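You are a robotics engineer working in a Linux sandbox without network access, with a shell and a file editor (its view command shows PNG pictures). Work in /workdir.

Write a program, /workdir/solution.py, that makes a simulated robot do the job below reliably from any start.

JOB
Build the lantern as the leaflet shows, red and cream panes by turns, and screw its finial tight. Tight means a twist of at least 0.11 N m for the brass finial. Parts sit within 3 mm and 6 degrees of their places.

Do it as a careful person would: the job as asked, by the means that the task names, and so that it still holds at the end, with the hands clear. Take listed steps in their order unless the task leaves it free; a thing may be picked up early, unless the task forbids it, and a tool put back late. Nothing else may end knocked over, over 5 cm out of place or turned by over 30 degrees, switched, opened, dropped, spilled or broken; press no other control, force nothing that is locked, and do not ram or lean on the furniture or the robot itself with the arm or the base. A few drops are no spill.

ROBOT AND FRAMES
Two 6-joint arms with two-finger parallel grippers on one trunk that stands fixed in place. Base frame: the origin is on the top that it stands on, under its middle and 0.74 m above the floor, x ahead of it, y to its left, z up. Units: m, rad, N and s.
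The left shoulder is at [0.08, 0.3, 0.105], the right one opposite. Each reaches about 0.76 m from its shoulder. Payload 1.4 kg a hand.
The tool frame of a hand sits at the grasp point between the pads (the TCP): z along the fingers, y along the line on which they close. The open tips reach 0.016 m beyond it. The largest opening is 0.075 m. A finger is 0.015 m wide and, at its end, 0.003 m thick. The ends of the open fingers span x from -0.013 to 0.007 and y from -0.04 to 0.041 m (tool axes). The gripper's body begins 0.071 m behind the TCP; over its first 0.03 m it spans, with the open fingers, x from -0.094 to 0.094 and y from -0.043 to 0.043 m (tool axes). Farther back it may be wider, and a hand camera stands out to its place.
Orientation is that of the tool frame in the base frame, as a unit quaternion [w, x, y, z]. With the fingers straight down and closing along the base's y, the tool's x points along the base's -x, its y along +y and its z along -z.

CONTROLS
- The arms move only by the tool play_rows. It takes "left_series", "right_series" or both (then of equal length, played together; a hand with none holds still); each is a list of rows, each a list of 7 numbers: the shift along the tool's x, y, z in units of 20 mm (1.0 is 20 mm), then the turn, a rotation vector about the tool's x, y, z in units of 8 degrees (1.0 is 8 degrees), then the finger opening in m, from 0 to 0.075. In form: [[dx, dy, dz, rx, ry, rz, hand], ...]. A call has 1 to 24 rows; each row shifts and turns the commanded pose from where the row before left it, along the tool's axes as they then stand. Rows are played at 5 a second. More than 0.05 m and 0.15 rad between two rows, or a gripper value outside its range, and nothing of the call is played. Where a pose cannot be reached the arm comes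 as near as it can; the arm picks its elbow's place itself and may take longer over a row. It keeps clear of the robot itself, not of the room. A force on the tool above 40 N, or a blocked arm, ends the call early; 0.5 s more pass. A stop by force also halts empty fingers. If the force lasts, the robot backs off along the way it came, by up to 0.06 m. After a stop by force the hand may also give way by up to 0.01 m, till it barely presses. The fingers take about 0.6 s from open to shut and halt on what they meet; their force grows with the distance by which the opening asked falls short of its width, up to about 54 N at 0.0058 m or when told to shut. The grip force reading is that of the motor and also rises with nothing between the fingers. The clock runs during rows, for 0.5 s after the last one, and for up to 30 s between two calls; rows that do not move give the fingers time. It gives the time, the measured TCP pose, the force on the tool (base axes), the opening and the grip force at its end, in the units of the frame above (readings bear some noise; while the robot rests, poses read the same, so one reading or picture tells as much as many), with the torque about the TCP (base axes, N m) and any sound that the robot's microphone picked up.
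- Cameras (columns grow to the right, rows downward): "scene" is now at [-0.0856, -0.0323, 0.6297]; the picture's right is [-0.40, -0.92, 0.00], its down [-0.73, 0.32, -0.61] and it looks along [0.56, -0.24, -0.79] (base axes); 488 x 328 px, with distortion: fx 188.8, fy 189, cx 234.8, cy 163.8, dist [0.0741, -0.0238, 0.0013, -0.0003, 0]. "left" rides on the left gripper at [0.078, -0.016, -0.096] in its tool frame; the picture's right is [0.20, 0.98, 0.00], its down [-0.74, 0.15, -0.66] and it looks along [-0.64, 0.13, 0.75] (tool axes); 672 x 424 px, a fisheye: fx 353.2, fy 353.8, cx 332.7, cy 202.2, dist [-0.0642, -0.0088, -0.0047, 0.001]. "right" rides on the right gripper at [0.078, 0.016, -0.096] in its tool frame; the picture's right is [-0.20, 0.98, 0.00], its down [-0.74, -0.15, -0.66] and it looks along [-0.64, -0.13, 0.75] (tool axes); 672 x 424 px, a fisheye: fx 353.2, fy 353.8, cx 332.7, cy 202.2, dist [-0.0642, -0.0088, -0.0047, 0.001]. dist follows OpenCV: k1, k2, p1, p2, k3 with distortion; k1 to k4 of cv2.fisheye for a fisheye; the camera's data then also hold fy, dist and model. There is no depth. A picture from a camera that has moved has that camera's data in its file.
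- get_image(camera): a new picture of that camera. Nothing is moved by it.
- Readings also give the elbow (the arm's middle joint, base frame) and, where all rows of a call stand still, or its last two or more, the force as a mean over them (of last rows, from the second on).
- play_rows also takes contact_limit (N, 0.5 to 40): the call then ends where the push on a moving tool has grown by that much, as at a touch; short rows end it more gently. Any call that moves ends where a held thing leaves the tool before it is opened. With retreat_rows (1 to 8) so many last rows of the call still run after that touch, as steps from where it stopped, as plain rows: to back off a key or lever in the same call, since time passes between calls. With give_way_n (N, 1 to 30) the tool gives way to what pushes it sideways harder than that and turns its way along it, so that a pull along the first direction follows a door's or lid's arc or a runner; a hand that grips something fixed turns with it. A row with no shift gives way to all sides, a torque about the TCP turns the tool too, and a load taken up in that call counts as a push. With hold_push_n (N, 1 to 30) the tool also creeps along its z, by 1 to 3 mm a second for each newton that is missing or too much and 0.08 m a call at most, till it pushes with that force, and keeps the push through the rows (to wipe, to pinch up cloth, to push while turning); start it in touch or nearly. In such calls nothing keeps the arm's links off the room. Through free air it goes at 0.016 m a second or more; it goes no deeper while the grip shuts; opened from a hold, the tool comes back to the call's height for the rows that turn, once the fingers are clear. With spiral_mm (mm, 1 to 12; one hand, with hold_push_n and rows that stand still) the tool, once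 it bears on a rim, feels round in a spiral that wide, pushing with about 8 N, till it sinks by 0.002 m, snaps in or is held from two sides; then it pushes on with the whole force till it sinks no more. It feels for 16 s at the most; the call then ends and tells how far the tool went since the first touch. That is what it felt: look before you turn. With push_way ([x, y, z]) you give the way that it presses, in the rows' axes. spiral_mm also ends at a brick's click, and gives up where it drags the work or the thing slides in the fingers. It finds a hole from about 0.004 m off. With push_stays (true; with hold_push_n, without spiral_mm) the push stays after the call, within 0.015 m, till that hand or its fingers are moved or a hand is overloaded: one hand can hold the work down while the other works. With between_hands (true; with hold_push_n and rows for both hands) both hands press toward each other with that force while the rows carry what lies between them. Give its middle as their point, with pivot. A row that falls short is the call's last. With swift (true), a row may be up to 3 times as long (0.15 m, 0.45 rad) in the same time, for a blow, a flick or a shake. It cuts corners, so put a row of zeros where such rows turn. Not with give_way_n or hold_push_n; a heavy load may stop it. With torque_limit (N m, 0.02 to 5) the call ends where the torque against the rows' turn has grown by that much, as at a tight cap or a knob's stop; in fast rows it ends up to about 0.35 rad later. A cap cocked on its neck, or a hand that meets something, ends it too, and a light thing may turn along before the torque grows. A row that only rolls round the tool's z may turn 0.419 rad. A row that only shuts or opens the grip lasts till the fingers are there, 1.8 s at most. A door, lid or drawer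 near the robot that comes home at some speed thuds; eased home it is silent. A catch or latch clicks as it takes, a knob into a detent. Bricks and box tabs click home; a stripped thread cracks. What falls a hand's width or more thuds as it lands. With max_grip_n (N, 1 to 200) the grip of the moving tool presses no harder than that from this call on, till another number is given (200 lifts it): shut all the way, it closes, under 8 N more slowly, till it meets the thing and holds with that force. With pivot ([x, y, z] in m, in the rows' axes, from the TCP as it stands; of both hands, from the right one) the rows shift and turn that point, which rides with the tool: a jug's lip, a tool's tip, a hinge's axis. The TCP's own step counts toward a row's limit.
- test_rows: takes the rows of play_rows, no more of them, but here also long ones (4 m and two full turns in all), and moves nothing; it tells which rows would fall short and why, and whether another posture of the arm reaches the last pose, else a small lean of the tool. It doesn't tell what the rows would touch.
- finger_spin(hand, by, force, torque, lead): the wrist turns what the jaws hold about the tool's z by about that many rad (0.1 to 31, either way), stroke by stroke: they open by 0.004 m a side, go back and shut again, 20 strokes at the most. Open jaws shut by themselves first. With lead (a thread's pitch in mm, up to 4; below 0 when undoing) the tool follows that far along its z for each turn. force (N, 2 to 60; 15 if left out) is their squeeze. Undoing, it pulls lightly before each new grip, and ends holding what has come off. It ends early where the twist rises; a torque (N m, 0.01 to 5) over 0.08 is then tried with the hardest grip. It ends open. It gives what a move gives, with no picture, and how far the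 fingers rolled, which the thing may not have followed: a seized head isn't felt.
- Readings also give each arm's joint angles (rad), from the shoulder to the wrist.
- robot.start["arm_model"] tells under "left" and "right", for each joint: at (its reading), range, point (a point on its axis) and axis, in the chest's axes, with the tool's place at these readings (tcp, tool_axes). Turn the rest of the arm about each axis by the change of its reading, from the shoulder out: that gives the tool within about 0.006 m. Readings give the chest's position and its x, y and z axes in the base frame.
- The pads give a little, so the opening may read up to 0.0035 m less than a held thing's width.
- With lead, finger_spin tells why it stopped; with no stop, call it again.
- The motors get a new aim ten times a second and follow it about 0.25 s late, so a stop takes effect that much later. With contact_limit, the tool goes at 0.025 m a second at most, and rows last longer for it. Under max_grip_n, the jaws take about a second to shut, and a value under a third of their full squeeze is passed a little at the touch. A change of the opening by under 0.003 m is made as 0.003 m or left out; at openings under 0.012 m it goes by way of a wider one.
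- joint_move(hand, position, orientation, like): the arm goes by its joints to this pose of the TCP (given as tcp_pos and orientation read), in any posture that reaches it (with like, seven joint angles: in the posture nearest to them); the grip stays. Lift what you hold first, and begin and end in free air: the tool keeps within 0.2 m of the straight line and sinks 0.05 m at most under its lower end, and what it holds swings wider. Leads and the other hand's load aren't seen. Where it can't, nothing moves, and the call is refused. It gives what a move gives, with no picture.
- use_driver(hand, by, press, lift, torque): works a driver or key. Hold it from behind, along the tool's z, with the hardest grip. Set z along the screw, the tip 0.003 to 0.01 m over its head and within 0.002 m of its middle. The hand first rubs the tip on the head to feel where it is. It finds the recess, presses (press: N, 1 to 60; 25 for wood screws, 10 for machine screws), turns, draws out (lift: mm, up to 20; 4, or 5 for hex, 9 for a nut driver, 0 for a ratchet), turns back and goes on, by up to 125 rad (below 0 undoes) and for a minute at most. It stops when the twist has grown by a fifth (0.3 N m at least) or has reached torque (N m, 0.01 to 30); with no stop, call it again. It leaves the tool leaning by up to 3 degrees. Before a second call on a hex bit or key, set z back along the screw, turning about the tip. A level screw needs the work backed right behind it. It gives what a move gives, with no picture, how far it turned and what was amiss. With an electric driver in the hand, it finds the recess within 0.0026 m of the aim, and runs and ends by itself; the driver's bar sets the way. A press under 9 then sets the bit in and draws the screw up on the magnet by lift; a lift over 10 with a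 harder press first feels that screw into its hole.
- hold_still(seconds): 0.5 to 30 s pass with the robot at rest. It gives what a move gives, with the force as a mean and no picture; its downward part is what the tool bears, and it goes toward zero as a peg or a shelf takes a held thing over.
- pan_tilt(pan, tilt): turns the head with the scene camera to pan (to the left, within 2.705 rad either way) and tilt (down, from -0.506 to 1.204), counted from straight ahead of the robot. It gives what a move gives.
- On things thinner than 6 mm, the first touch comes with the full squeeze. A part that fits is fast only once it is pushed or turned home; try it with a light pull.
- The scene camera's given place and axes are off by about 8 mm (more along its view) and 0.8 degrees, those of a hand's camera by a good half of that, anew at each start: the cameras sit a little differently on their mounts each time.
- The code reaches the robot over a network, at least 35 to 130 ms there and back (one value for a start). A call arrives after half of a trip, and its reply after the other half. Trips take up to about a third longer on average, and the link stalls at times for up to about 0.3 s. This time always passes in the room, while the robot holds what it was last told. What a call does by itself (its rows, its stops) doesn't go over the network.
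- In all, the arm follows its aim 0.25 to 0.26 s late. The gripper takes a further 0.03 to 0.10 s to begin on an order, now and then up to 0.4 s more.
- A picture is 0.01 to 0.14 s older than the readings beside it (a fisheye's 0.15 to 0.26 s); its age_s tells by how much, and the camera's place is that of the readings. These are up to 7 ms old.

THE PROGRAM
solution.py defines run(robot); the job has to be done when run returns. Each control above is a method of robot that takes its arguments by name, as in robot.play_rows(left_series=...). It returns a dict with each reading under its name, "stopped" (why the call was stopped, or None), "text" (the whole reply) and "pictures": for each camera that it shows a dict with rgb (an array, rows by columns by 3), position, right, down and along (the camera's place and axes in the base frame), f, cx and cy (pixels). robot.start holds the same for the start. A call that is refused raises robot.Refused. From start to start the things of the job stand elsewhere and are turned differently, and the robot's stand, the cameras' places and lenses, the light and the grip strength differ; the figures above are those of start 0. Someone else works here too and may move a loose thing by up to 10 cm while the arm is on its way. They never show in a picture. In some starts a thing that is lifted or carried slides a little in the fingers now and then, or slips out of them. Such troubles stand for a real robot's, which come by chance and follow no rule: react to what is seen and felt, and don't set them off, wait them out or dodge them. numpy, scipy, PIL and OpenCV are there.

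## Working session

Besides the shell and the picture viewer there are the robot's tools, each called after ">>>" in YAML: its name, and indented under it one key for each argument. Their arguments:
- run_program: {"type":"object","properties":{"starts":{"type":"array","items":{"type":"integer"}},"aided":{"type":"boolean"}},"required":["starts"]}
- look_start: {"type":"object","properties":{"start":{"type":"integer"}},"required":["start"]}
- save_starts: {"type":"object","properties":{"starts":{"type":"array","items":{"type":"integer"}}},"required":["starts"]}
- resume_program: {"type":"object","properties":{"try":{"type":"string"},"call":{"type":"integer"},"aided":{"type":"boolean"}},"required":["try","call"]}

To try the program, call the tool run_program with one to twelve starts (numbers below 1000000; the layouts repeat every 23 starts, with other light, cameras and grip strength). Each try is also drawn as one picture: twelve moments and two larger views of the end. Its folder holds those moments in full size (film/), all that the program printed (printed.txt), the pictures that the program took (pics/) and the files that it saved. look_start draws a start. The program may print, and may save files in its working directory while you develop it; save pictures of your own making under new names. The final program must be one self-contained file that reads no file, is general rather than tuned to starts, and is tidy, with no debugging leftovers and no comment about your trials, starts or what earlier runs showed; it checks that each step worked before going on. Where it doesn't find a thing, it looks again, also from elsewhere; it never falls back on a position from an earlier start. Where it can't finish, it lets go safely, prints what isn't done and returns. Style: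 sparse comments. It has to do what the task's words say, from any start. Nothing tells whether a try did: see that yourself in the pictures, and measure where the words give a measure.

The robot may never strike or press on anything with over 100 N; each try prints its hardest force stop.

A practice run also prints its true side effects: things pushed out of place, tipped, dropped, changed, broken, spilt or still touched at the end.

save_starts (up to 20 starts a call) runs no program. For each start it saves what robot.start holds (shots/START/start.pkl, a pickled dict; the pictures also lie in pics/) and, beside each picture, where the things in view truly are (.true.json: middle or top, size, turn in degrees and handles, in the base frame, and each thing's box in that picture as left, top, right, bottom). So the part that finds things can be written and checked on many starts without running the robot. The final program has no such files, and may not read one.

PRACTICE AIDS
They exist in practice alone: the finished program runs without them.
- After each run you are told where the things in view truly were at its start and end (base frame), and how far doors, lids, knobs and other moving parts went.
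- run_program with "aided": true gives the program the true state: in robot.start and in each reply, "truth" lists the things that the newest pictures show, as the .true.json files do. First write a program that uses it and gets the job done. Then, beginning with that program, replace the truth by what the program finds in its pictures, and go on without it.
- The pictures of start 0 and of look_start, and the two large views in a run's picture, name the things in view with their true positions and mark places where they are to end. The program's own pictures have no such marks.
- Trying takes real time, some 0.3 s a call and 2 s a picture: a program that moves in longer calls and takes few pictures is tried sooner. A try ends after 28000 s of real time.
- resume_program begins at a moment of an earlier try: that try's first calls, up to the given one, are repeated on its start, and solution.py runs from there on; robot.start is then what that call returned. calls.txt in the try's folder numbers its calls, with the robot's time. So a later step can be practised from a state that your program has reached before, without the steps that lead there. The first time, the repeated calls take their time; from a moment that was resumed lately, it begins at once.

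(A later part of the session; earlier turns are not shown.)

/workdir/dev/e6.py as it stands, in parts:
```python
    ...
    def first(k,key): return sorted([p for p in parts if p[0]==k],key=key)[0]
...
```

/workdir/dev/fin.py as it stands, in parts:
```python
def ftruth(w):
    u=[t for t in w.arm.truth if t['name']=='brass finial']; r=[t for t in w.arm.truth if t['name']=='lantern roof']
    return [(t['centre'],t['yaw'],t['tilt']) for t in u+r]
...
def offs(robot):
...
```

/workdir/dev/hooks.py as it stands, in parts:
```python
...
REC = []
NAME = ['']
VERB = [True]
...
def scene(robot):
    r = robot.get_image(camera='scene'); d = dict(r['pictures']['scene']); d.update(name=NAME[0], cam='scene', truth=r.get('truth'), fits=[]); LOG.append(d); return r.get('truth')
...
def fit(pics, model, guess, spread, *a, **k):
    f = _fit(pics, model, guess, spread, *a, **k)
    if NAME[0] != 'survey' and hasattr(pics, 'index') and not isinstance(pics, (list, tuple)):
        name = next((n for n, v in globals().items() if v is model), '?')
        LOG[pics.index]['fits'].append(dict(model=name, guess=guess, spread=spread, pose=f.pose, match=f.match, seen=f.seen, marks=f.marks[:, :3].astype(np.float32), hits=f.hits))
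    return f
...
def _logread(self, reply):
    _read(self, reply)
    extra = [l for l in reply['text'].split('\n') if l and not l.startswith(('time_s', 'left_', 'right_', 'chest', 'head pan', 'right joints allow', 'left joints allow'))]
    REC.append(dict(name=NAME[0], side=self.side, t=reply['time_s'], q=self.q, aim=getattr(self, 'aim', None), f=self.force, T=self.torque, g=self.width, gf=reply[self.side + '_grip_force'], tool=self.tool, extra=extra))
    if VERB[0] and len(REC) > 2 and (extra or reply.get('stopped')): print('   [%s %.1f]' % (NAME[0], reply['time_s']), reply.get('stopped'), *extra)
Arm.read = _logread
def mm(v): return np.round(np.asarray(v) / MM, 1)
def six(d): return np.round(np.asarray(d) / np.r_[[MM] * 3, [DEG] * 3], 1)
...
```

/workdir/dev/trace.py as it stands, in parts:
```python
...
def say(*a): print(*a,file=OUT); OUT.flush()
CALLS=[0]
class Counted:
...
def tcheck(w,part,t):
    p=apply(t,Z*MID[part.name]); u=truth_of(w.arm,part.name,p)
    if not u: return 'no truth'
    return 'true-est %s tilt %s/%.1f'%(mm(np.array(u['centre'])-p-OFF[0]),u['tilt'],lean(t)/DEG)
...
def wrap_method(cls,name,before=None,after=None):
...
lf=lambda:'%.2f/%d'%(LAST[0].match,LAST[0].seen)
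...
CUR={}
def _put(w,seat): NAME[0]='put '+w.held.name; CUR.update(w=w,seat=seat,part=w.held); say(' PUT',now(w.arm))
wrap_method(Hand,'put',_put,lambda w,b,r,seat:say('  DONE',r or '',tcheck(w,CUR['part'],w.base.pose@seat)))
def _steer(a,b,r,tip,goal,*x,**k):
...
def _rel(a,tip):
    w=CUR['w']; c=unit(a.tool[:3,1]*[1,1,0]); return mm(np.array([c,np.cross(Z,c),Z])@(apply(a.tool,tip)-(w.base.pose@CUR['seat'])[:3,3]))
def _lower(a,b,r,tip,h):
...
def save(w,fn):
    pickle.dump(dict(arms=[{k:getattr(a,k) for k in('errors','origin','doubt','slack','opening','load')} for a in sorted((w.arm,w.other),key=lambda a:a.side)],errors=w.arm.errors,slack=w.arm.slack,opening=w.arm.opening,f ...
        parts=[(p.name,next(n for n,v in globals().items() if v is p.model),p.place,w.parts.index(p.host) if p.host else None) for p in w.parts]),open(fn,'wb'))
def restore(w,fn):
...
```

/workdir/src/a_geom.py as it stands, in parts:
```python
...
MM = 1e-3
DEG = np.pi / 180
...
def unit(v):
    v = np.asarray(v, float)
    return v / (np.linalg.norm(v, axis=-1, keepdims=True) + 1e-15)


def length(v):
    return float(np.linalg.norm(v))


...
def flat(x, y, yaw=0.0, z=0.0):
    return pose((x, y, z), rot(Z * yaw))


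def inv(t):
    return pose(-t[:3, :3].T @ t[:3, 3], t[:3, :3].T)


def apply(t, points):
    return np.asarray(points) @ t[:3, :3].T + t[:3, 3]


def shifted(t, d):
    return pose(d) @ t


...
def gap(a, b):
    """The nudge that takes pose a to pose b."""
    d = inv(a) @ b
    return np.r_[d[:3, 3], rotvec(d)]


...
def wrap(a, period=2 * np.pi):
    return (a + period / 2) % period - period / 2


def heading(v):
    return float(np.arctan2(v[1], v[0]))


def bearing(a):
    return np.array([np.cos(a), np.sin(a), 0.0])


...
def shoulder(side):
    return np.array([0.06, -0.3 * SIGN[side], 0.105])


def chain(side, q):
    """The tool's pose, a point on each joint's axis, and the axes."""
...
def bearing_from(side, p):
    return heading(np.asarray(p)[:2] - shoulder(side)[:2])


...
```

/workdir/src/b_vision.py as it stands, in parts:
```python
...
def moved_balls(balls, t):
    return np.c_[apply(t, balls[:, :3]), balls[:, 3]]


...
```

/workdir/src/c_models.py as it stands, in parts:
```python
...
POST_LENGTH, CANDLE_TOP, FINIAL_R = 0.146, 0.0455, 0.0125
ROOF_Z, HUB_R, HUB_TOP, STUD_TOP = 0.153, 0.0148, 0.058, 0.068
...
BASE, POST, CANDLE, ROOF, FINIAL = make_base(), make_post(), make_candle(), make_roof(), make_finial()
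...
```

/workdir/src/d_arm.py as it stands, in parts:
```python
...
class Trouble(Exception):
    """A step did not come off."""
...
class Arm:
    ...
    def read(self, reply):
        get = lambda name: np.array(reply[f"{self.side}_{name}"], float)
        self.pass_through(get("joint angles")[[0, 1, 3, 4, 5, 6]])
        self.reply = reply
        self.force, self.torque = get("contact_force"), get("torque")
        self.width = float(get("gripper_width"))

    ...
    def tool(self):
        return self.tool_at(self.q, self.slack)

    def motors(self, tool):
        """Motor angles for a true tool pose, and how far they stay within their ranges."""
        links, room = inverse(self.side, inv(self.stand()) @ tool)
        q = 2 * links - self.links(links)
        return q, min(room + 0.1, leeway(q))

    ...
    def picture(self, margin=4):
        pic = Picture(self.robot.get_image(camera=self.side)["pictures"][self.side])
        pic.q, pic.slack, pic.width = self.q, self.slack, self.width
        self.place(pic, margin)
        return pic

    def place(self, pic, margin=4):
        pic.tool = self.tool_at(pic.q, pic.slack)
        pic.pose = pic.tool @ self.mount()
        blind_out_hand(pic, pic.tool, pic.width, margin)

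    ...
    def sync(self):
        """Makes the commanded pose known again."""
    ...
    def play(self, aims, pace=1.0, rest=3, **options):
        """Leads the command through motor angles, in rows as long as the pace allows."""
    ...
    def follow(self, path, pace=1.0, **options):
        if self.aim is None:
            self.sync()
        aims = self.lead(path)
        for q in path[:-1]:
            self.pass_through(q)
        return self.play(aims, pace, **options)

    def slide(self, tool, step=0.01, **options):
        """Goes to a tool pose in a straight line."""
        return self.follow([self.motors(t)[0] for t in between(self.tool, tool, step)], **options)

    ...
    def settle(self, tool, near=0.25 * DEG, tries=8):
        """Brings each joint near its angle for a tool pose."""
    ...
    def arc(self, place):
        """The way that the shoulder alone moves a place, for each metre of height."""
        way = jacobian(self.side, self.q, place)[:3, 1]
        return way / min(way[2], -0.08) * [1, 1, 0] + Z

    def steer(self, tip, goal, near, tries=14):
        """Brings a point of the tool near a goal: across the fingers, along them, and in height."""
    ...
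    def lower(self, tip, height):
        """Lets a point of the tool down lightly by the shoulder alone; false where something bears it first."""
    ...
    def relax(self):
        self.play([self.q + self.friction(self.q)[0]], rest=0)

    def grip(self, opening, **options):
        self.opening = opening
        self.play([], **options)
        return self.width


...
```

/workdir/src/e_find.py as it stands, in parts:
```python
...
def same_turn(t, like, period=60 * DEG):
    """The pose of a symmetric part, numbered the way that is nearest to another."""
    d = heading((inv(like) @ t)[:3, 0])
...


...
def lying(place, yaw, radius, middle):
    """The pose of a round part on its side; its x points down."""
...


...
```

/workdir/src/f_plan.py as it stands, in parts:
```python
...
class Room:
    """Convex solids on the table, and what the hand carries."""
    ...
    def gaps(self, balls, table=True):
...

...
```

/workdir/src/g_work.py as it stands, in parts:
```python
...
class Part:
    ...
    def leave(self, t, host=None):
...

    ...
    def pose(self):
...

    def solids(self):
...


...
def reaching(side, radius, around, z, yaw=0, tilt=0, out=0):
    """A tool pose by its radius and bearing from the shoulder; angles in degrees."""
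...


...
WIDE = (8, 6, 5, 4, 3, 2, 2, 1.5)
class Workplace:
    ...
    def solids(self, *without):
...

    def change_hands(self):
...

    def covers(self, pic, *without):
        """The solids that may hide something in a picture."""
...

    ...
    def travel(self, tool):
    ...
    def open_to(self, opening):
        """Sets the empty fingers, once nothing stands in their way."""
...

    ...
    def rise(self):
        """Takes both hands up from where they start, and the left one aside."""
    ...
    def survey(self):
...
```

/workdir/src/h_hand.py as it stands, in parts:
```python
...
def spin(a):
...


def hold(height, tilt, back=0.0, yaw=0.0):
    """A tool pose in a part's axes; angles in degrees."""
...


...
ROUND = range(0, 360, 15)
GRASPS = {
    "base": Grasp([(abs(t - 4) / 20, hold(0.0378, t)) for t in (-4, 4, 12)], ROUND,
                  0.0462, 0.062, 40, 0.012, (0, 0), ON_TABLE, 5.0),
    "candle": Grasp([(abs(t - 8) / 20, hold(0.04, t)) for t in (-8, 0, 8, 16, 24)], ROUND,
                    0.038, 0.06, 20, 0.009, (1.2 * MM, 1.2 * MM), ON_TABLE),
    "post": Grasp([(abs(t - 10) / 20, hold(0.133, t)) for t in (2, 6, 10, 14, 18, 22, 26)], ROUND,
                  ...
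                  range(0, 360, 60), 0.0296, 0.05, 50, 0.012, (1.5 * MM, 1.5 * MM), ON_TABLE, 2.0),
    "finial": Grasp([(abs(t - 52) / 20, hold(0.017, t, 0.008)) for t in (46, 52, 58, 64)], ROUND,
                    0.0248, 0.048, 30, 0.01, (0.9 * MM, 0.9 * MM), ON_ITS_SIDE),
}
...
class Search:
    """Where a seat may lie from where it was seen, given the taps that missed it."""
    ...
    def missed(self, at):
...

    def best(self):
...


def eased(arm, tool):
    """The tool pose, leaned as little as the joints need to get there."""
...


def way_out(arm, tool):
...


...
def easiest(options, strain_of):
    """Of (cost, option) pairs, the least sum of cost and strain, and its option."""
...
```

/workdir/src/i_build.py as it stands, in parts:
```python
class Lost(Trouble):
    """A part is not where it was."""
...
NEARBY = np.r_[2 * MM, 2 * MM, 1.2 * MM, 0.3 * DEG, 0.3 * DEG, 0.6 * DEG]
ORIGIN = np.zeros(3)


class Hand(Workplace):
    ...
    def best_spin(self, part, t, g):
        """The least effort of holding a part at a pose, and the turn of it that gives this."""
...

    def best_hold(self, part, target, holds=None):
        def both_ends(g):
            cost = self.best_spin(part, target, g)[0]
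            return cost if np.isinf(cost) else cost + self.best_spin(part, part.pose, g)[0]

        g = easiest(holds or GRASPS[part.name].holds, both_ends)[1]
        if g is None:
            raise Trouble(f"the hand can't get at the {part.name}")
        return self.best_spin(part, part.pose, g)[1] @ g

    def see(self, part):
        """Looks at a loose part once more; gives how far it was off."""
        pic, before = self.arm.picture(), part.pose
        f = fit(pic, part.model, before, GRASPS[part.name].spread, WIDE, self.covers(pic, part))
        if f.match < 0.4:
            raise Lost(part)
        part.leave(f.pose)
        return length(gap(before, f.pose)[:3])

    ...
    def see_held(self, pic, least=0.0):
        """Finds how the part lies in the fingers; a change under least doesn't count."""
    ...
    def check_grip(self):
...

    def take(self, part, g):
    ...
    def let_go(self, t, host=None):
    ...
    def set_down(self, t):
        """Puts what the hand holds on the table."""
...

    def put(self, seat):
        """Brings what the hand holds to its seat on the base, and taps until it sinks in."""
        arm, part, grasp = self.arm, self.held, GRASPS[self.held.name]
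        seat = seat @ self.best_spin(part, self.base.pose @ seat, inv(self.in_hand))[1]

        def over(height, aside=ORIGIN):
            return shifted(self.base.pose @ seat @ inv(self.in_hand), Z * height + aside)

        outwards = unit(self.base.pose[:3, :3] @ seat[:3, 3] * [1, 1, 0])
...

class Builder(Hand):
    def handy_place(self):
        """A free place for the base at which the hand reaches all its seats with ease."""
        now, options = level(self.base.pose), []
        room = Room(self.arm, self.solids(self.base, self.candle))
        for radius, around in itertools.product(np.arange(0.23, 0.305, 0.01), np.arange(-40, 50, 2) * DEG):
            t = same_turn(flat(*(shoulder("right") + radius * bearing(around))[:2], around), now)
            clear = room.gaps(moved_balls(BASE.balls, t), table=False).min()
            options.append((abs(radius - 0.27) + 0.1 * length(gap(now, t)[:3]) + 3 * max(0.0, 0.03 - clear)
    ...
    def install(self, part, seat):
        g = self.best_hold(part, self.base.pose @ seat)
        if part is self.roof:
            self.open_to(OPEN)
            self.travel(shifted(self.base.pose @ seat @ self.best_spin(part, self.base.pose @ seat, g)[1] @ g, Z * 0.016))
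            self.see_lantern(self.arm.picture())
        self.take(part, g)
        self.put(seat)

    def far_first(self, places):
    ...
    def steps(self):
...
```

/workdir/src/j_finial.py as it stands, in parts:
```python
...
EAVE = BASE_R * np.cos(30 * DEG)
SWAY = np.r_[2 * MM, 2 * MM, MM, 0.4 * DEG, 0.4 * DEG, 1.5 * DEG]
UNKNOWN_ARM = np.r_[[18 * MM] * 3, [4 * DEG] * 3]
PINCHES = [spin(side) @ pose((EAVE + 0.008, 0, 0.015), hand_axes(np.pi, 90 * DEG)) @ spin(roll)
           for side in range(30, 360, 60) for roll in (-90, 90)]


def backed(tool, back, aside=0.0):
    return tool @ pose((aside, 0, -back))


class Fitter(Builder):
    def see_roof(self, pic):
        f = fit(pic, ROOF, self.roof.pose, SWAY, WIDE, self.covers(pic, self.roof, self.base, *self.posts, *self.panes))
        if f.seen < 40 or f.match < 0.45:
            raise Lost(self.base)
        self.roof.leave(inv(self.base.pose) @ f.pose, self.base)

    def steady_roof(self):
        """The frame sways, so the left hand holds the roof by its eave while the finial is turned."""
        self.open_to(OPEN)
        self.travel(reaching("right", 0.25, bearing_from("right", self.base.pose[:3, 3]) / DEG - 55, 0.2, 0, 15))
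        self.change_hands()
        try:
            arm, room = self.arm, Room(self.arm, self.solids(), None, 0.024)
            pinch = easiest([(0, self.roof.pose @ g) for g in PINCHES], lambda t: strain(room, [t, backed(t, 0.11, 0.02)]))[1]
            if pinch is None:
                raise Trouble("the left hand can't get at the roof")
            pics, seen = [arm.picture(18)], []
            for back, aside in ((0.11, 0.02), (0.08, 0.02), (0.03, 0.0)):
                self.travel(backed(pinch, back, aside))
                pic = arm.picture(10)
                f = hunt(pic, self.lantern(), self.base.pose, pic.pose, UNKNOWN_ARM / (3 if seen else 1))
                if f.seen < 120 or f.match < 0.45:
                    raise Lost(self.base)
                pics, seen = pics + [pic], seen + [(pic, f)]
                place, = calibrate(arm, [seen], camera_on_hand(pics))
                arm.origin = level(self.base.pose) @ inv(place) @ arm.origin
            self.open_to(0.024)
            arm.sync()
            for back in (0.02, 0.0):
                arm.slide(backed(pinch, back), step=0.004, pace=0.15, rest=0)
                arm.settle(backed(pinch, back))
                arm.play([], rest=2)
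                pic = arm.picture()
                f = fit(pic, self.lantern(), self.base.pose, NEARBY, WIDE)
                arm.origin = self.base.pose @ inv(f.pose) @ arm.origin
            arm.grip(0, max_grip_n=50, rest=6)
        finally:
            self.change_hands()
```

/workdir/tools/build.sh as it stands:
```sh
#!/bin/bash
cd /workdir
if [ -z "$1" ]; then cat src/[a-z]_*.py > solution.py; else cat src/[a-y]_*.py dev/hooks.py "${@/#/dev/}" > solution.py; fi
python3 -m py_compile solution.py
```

View /workdir/runs/032_start0/film.png

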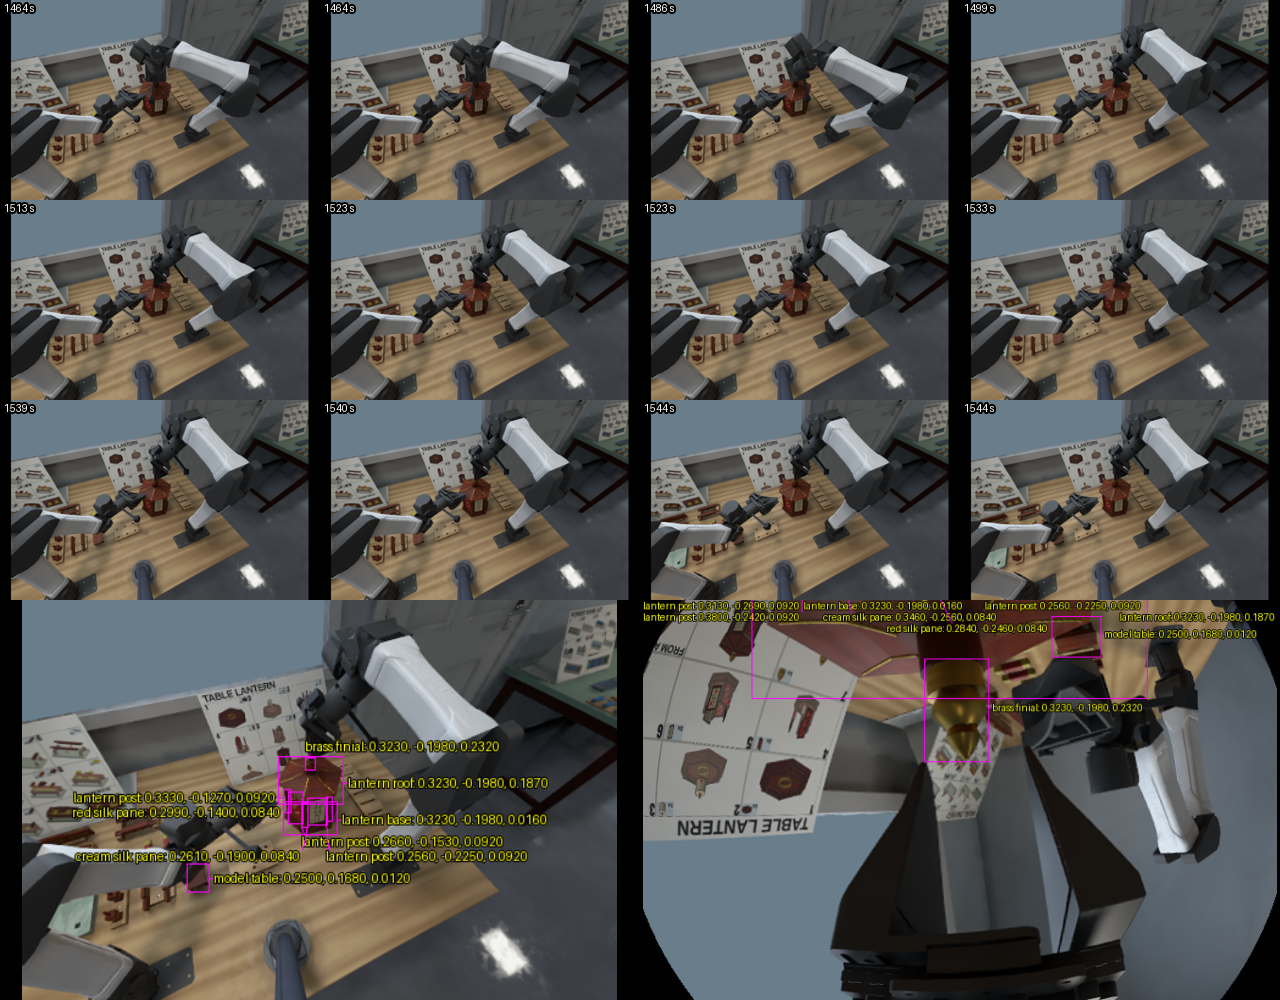

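```bash
cd /workdir && python3 - <<'EOF'
import re
s=open('src/i_build.py').read()
a=s.index('    def put(self, seat):'); b=s.index('class Builder(Hand):')
new='''    def see_roof(self, pic):
        f = fit(pic, ROOF, self.roof.pose, SWAY, WIDE, self.covers(pic, self.roof, self.base, *self.posts, *self.panes))
        if f.seen < 40 or f.match < 0.45:
            raise Lost(self.base)
        self.roof.leave(inv(self.base.pose) @ f.pose, self.base)

    def put(self, seat, host):
        """Brings what the hand holds to its seat on a host, and taps until it sinks in."""
        arm, part, grasp = self.arm, self.held, GRASPS[self.held.name]
        seat = seat @ self.best_spin(part, host.pose @ seat, inv(self.in_hand))[1]
        see_host = self.see_roof if host is self.roof else self.see_lantern

        def over(height, aside=ORIGIN):
            return shifted(host.pose @ seat @ inv(self.in_hand), Z * height + aside)

        outwards = unit(host.pose[:3, :3] @ seat[:3, 3] * [1, 1, 0])
        outside = outwards * (0.026 - 0.008 * outwards @ over(0)[:3, 1]) if part.name == "pane" else 0.006 * Z
        self.travel(eased(arm, over(grasp.depth + 0.005, outside)))
        self.check_grip()
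        if part is not self.roof:
            pic = arm.picture()
            see_host(pic)
            self.see_held(pic, 0.0 if part.name == "pane" else 1.5 * MM)
        arm.sync()
        search, tip = Search(grasp.play), self.in_hand[:3, 3]
        across = unit(over(0)[:3, 1] * [1, 1, 0])
        axes = np.array([across, np.cross(Z, across)])

        def rim():
            return (host.pose @ seat)[:3, 3] + Z * grasp.depth

        def aim(aside):
            return arm.steer(tip, rim() + aside + 0.0035 * arm.arc(rim()), np.r_[grasp.play / 2, 1.6 * MM])

        for tap in range(30):
            aside = search.best() @ axes
            arm.slide(over(grasp.depth + 0.004, aside), pace=0.15, rest=0)
            if part is self.roof:
                arm.settle(over(grasp.depth + 0.0035, aside))
            elif tap % 8 == 0:
                aim(aside)
                arm.play([], rest=2)
                see_host(arm.picture())
            self.check_grip()
            if not aim(aside):
                arm.sync()
                continue
            here = apply(arm.tool, tip) - rim()
            if (arm.lower(tip, rim()[2] - min(0.005, 0.6 * grasp.depth))
                    and length((apply(arm.tool, tip) - rim())[:2]) < 0.007):
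                break
            search.missed(axes @ (here - arm.arc(rim()) * here[2]))
        else:
            raise Trouble(f"the {part.name} doesn't go in")
        if part is not self.finial:
            arm.slide(over(-0.001, (apply(arm.tool, tip) - rim()) * [1, 1, 0]), step=0.002, pace=0.08, rest=0)
            arm.lower(tip, rim()[2] - grasp.depth - 0.003)
        self.let_go(seat, host)
        see_host(arm.picture())


'''
s=s[:a]+new+s[b:]
s=s.replace("        self.put(seat)\n","        self.put(seat, self.base)\n")
s=s.replace("ORIGIN = np.zeros(3)\n","SWAY = np.r_[2 * MM, 2 * MM, MM, 0.4 * DEG, 0.4 * DEG, 1.5 * DEG]\nORIGIN = np.zeros(3)\n")
s=s.replace('''        part.leave(f.pose)
        return length(gap(before, f.pose)[:3])''','''        part.leave(f.pose)
        return length(gap(before, f.pose)[:3])''')
open('src/i_build.py','w').write(s)

s=open('src/h_hand.py').read()
s=s.replace('''for t in (46, 52, 58, 64)], ROUND,
                    0.0248, 0.048, 30, 0.01,''','''for t in (34, 40, 46, 52, 58, 64)], ROUND,
                    0.0248, 0.048, 30, 0.0035,''')
open('src/h_hand.py','w').write(s)

s=open('src/j_finial.py').read()
a=s.index('    def see_roof'); b=s.index('    def steady_roof')
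s=s[:a]+s[b:]
s=s.replace("SWAY = np.r_[2 * MM, 2 * MM, MM, 0.4 * DEG, 0.4 * DEG, 1.5 * DEG]\n","")
s=s.replace('''for roll in (-90, 90)]
''','''for roll in (-90, 90)]
FROM_ABOVE = [(0, spin(s) @ hold(0.014, 90, 0.008) @ spin(roll)) for s in (0,) for roll in (0, 180)]
TURNING = hold(0.02, 44, 0.005)
THREAD, TIGHT = 0.0065, 0.21
''')
s+='''
    def release_roof(self):
        self.change_hands()
        try:
            self.arm.relax()
            self.arm.grip(0.009, rest=6)
            self.arm.grip(0.022, rest=2)
            self.arm.slide(backed(self.arm.tool, 0.05), step=0.005, pace=0.2, rest=0)
            self.travel(reaching("left", 0.24, 10, 0.225, 0, 19))
        finally:
            self.change_hands()

    def fetch_finial(self):
        """Takes the finial so that it can be stood on its stud; it may have to be laid another way first."""
        finial, seat = self.finial, self.roof.pose @ pose(Z * (HUB_TOP + THREAD))
        if np.isinf(self.hold_for(finial, seat)[0]):
            now, options = apply(finial.pose, Z * 0.014), []
            for radius, around, yaw in itertools.product(np.arange(0.2, 0.38, 0.03), range(-80, 40, 8), (-80, 80)):
                p = shoulder("right") + radius * bearing(around * DEG)
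                options.append((20 * length((p - now)[:2]), lying(p, (around + yaw) * DEG, FINIAL_R, 0.014)))
            room = Room(self.arm, self.solids(finial))

            def trial(t):
                if room.gaps(moved_balls(FINIAL.balls, t), table=False).min() < 0.03:
                    return np.inf
                return self.hold_for(finial, t, FROM_ABOVE)[0] + self.hold_for(finial, seat, start=t)[0]

            target = easiest(options, trial)[1]
            if target is None:
                raise Trouble("the hand can't get at the finial")
            self.take(finial, self.best_hold(finial, target, FROM_ABOVE))
            self.set_down(target)
            self.see(finial)
        self.take(finial, self.best_hold(finial, seat))

    def set_finial(self):
        self.fetch_finial()
        self.put(pose(Z * (HUB_TOP + THREAD)), self.roof)

    def see_finial(self):
        """How far the finial stands above the hub."""
        pic = self.arm.picture()
        self.see_roof(pic)
        f = fit(pic, FINIAL, self.finial.pose, np.r_[0.5 * MM, 0.5 * MM, 2 * MM, [0.3 * DEG] * 3], WIDE)
        if f.match > 0.35:
            self.finial.leave(pose(Z * max(HUB_TOP, (inv(self.roof.pose) @ f.pose)[2, 3])), self.roof)
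        return self.finial.place[2, 3] - HUB_TOP

    def round_finial(self, yaw):
        p = apply(self.base.pose, Z * (ROOF_Z + 0.001 + self.finial.place[2, 3]))
        return flat(p[0], p[1], bearing_from("right", p) + yaw * DEG, p[2]) @ TURNING

    def swing_to(self, yaw, **options):
        now = wrap(heading(self.arm.tool[:3, 2]) - heading(self.round_finial(0)[:3, 2])) / DEG
        yaws = np.linspace(now, yaw, 2 + int(abs(yaw - now) / 4.5))[1:]
        return self.arm.follow([self.arm.motors(self.round_finial(y))[0] for y in yaws], rest=0, **options)

    def stroke(self, start, end):
        """Turns the finial by one swing of the wrist; true where the twist stops it."""
        arm = self.arm
        self.swing_to(start)
        arm.steer(ORIGIN, self.round_finial(start)[:3, 3], [MM, 1.5 * MM, 1.5 * MM])
        held = abs(arm.grip(0, max_grip_n=24, rest=5) - 2 * FINIAL_R) < 0.004
        stopped = held and not self.swing_to(end, torque_limit=TIGHT) and "torque" in arm.reply["stopped"]
        arm.relax()
        arm.grip(0.042, rest=3)
        if not held:
            raise Lost(self.finial)
        return stopped

    def screw_finial(self):
        self.open_to(0.042)
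        self.travel(self.round_finial(30))
        stops = 0
        for n in range(60):
            if stops or n % 4 == 0:
                self.arm.sync()
                down = self.see_finial() < 0.001
            if stops and not down:
                self.stroke(-40, 52)
                stops = 0
            stops = stops + 1 if self.stroke(54, -42) else 0
            if stops == 2:
                break
        self.arm.follow([self.arm.motors(t)[0] for t in way_out(self.arm, self.arm.tool)], pace=0.3)
        if stops < 2:
            raise Trouble("the finial doesn't come tight")
'''
open('src/j_finial.py','w').write(s)

s=open('src/i_build.py').read()
a=s.index('    def best_hold'); b=s.index('    def see(self, part)')
s=s[:a]+'''    def hold_for(self, part, target, holds=None, start=None):
        """The least effort of bringing a part to a target, and the hold that gives it."""
        def both_ends(g):
            cost = self.best_spin(part, part.pose if start is None else start, g)[0]
            return cost if np.isinf(cost) else cost + self.best_spin(part, target, g)[0]

        return easiest(holds or GRASPS[part.name].holds, both_ends)

    def best_hold(self, part, target, holds=None):
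        g = self.hold_for(part, target, holds)[1]
        if g is None:
            raise Trouble(f"the hand can't get at the {part.name}")
        return self.best_spin(part, part.pose, g)[1] @ g

'''+s[b:]
open('src/i_build.py','w').write(s)

s=open('dev/trace.py').read()
s=s.replace("def _put(w,seat): NAME[0]='put '+w.held.name; CUR.update(w=w,seat=seat,part=w.held)","def _put(w,seat,host): NAME[0]='put '+w.held.name; CUR.update(w=w,seat=seat,part=w.held,host=host)")
s=s.replace("lambda w,b,r,seat:say('  DONE',r or '',tcheck(w,CUR['part'],w.base.pose@seat)))","lambda w,b,r,seat,host:say('  DONE',r or '',tcheck(w,CUR['part'],host.pose@seat)))")
s=s.replace("(w.base.pose@CUR['seat'])","(CUR['host'].pose@CUR['seat'])")
s+='''wrap_method(Hand,'see_roof',None,lambda w,b,r,pic:say('  roof',pic.index,six(gap(pose(Z*ROOF_Z),same_turn(w.roof.place,np.eye(4)))),lf()))
wrap_method(Fitter,'see_finial',None,lambda w,b,r:say('  gap',r if isinstance(r,Exception) else mm(r),lf(),ftruth(w),now(w.arm)))
wrap_method(Fitter,'stroke',None,lambda w,b,r,*a:r and say('  stroke',a,r,now(w.arm)))
'''
open('dev/trace.py','w').write(s)
s=open('dev/hooks.py').read()
s=s.replace("if VERB[0] and len(REC) > 2 and (extra or reply.get('stopped')): print('   [%s %.1f]' % (NAME[0], reply['time_s']), reply.get('stopped'), *extra)","if VERB[0] and len(REC) > 2 and (extra or reply.get('stopped')): say('   [%s %.1f]' % (NAME[0], reply['time_s']), *extra)")
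open('dev/hooks.py','w').write(s)
EOF
cat > dev/p2.py <<'EOF'
def probe(robot):
    robot=Counted(robot); w=Fitter(robot); NAME[0]='survey'; done=0
    try:
        w.rise(); w.survey()
        for step,*args in itertools.chain(w.steps(),[(w.steady_roof,),(w.set_finial,),(w.screw_finial,),(w.release_roof,)]):
            NAME[0]=step.__name__; save(w,'state_c%d.pkl'%CALLS[0]); step(*args); done+=1
        save(w,'state_c%d.pkl'%CALLS[0]); say(offs(robot))
    except Exception as e:
        print('TROUBLE after',done,NAME[0],repr(e)); say(traceback.format_exc()); scene(robot); w.arm.picture()
    print('steps',done,now(w.arm))
EOF
cat > dev/p13.py <<'EOF'
def probe(robot):
    robot=Counted(robot); w=Fitter(robot); NAME[0]='resume'
    restore(w,'/workdir/runs/022_start0/state_c660.pkl')
    try:
        for step in (w.steady_roof,w.set_finial,w.screw_finial,w.release_roof):
            NAME[0]=step.__name__; save(w,'state_c%d.pkl'%CALLS[0]); step()
        say(offs(robot))
    except Exception as e:
        print('TROUBLE',NAME[0],repr(e)); say(traceback.format_exc()); scene(robot); w.arm.picture()
    print(now(w.arm))
EOF
tools/build.sh trace.py fin.py p13.py
```

```text
(no output)
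```

>>> resume_program:
  try: "022_start0"
  call: 660
  aided: true

```text
start 0: the program ran to its end; ended at 1500 s after 316 calls; force stops 0; side effects: none; picture: runs/033_start0/film.png
truly, at the start (base frame, m): lantern base middle [0.372, -0.174, 0.016], turned 179.0 degrees; electric candle middle [0.133, -0.448, 0.033], turned -54.0 degrees; lantern post middle [0.207, 0.069, 0.075], turned -90.0 degrees; red silk pane middle [0.227, -0.382, 0.069], turned -90.0 degrees; lantern post middle [0.207, 0.023, 0.075], turned -90.0 degrees; cream silk pane middle [0.362, -0.382, 0.069], turned -90.0 degrees; lantern post middle [0.207, -0.023, 0.075], turned -90.0 degrees; red silk pane middle [0.272, -0.382, 0.069], turned -90.0 degrees; lantern post middle [0.253, 0.069, 0.075], turned -90.0 degrees; cream silk pane middle [0.407, -0.382, 0.069], turned -90.0 degrees; lantern post middle [0.253, 0.023, 0.075], turned -90.0 degrees; red silk pane middle [0.317, -0.382, 0.069], turned -90.0 degrees; lantern post middle [0.253, -0.023, 0.075], turned -90.0 degrees; cream silk pane middle [0.452, -0.382, 0.069], turned -90.0 degrees; lantern roof middle [0.37, 0.024, 0.034], turned -95.0 degrees; brass finial middle [0.34, -0.464, 0.012], turned -85.0 degrees
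truly, at the end (base frame, m): lantern base middle [0.323, -0.198, 0.016], turned -158.0 degrees; electric candle middle [0.323, -0.198, 0.051], turned 88.0 degrees; lantern post middle [0.266, -0.153, 0.092], turned -128.0 degrees; red silk pane middle [0.385, -0.207, 0.084], turned 82.0 degrees; lantern post middle [0.333, -0.126, 0.092], turned -129.0 degrees; red silk pane middle [0.299, -0.14, 0.084], turned 22.0 degrees; lantern post middle [0.256, -0.225, 0.092], turned -124.0 degrees; cream silk pane middle [0.347, -0.255, 0.084], turned 23.0 degrees; lantern post middle [0.313, -0.269, 0.092], turned -154.0 degrees; red silk pane middle [0.285, -0.246, 0.084], turned -38.0 degrees; lantern post middle [0.38, -0.242, 0.092], turned -157.0 degrees; cream silk pane middle [0.261, -0.19, 0.084], turned 82.0 degrees; lantern roof middle [0.323, -0.198, 0.187], turned -98.0 degrees; brass finial middle [0.323, -0.198, 0.232], turned 178.0 degrees; model leg middle [0.319, 0.348, 0.033], turned -90.0 degrees; model leg middle [0.367, 0.348, 0.033], turned -90.0 degrees
t1488 c976
```

```bash
cd /workdir && cat runs/033_start0/trace.txt | cut -c1-290
```

```text
TAKE finial [ 346.5 -464.4] tilt 90 h 0.014 t849 c683
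  see 6 [-0.6 -0.5 -1.2  0.3  0.  -0. ] 0.76/67 true-est [12.8  1.5 -0.1] tilt 90/90.3
  see 7 [ 0.4  0.3  0.2  0.1  0.8 -0. ] 0.75/63 true-est [12.9  1.7  0.6] tilt 90/91.1
  held 8 [-0.3 -0.5  0.5  0.1  0.2 -0. ] 0.76/29 used true-est [12.8  1.7 -0.8] tilt 90/91.1
  taken  0.0237 26.3
  see 9 [-0.5  0.1  0.   0.7 -0.1  0. ] 0.81/69 true-est [13.7  2.6 -0.5] tilt 90/89.8
TAKE finial [ 335.4 -457.7] tilt 52 h 0.017 t936 c703
  see 10 [ 0.  -1.2 -1.1 -0.5 -0.  -0. ] 0.81/74 true-est [14.2  1.2 -0.5] tilt 90/89.8
  see 11 [-0.7  0.1 -0.5 -0.1 -0.1 -0. ] 0.74/73 true-est [13.8  0.7 -1.2] tilt 90/89.7
  held 12 [-0.   0.4  0.1  0.  -0.2  0. ] 0.55/47 used true-est [13.9  0.8 -2.1] tilt 91/89.7
  taken  0.0237 25.2
 PUT t957 c714
  roof 13 [ 0.6  1.1  1.8  1.  -1.5 -0.2] 0.68/173
  held 13 [ 0.5 -0.1 -0.  -0.   0.1 -0. ] 0.78/40 kept true-est [14.1  1.7  0.4] tilt 0/0.5
  roof 14 [ 0.9  0.7  2.2  0.9 -1.7  0.1] 0.59/183
  lower [0.4 1.3 6.5] -> [-0.1 -2.6  2.3] False F 1.6 t978 c733
  lower [0.3 2.8 7.2] -> [-0.2 -3.1 -0.8] True F -1.0 t986 c742
  roof 15 [ 1.7 -0.8  1.9  1.1 -1.4  0.9] 0.84/114
  DONE  true-est [14.1  0.9  0.3] tilt 2/1.7
  roof 16 [ 2.6 -0.2  2.5  1.1 -1.8  0.9] 0.71/189
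  gap 6.4 0.65/62 [([0.326, -0.2, 0.24], 178.0, 2), ([0.326, -0.198, 0.189], -97.0, 2)] t999 c750
  roof 17 [ 0.2  2.9  2.3  0.6 -1.3  0.2] 0.76/186
  gap 5.3 0.84/63 [([0.322, -0.2, 0.238], 180.0, 1), ([0.322, -0.199, 0.189], -98.0, 1)] t1075 c787
  roof 18 [ 1.   1.6  2.4  0.5 -1.4  0.3] 0.74/182
  gap 4.3 0.75/63 [([0.323, -0.2, 0.238], -180.0, 1), ([0.323, -0.199, 0.189], -98.0, 1)] t1148 c815
  roof 19 [ 0.9  2.3  2.7  0.3 -1.4  0.2] 0.73/180
  gap 3.3 0.78/63 [([0.322, -0.2, 0.237], 179.0, 1), ([0.322, -0.199, 0.189], -98.0, 1)] t1222 c845
  roof 20 [ 0.9  2.   2.5  0.4 -1.4  0.3] 0.74/178
  gap 2.2 0.68/63 [([0.322, -0.2, 0.236], 179.0, 1), ([0.322, -0.199, 0.189], -98.0, 1)] t1302 c884
  roof 21 [ 0.7  2.1  2.7  0.4 -1.4  0. ] 0.71/178
  gap 1.1 0.68/63 [([0.322, -0.2, 0.235], 180.0, 1), ([0.322, -0.199, 0.189], -98.0, 1)] t1386 c921
  roof 22 [ 0.   3.5  2.2  0.5 -1.3 -0.1] 0.70/182
  gap 0.1 0.63/62 [([0.321, -0.2, 0.234], -178.0, 1), ([0.321, -0.199, 0.189], -98.0, 1)] t1463 c954
   [screw_finial 1472.9] stopped in row 5 (right hand): the torque grew by the amount asked; the commanded pose is now the measured one
  stroke (54, -42) True t1476 c961
  roof 23 [-0.6  3.6  2.4  0.7 -1.4 -0.5] 0.65/185
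  gap 0.4 0.52/65 [([0.321, -0.201, 0.234], 178.0, 1), ([0.321, -0.2, 0.189], -98.0, 1)] t1477 c963
   [screw_finial 1482.3] stopped in row 6 (right hand): the torque grew by the amount asked; the commanded pose is now the measured one
  stroke (54, -42) True t1485 c969
base [0.323, -0.198] -158.0 | po5 [1 0 0] 0 | pa2 [0 0 0] 0 | po4 [1 0 0] 0 | pa4 [0 1 0] 0 | po0 [0 0 0] 0 | pa1 [-1  1  0] 0 | po1 [0 0 0] 0 | pa0 [-1  0  0] 0 | po2 [0 0 0] 0 | pa5 [0 1 0] 0 | roof [  0.   0. 187.] yaw 0 tilt 0
```

```bash
cd /workdir && python3 - <<'EOF'
s=open('src/j_finial.py').read()
s=s.replace("def stroke(self, start, end):","def stroke(self, start, end, pace):")
s=s.replace("max_grip_n=24, rest=5","max_grip_n=28, rest=5")
s=s.replace("not self.swing_to(end, torque_limit=TIGHT)","not self.swing_to(end, pace=pace, torque_limit=TIGHT)")
s=s.replace('''                down = self.see_finial() < 0.001
            if stops and not down:
                self.stroke(-40, 52)
                stops = 0
            stops = stops + 1 if self.stroke(54, -42) else 0''','''                left = self.see_finial()
            if stops and left > 0.001:
                self.stroke(-40, 52, 0.5)
                stops = 0
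            stops = stops + 1 if self.stroke(54, -42, 1.0 if left > 0.0018 else 0.5) else 0''')
open('src/j_finial.py','w').write(s)
EOF
tools/build.sh trace.py fin.py p2.py
```

```text
(no output)
```

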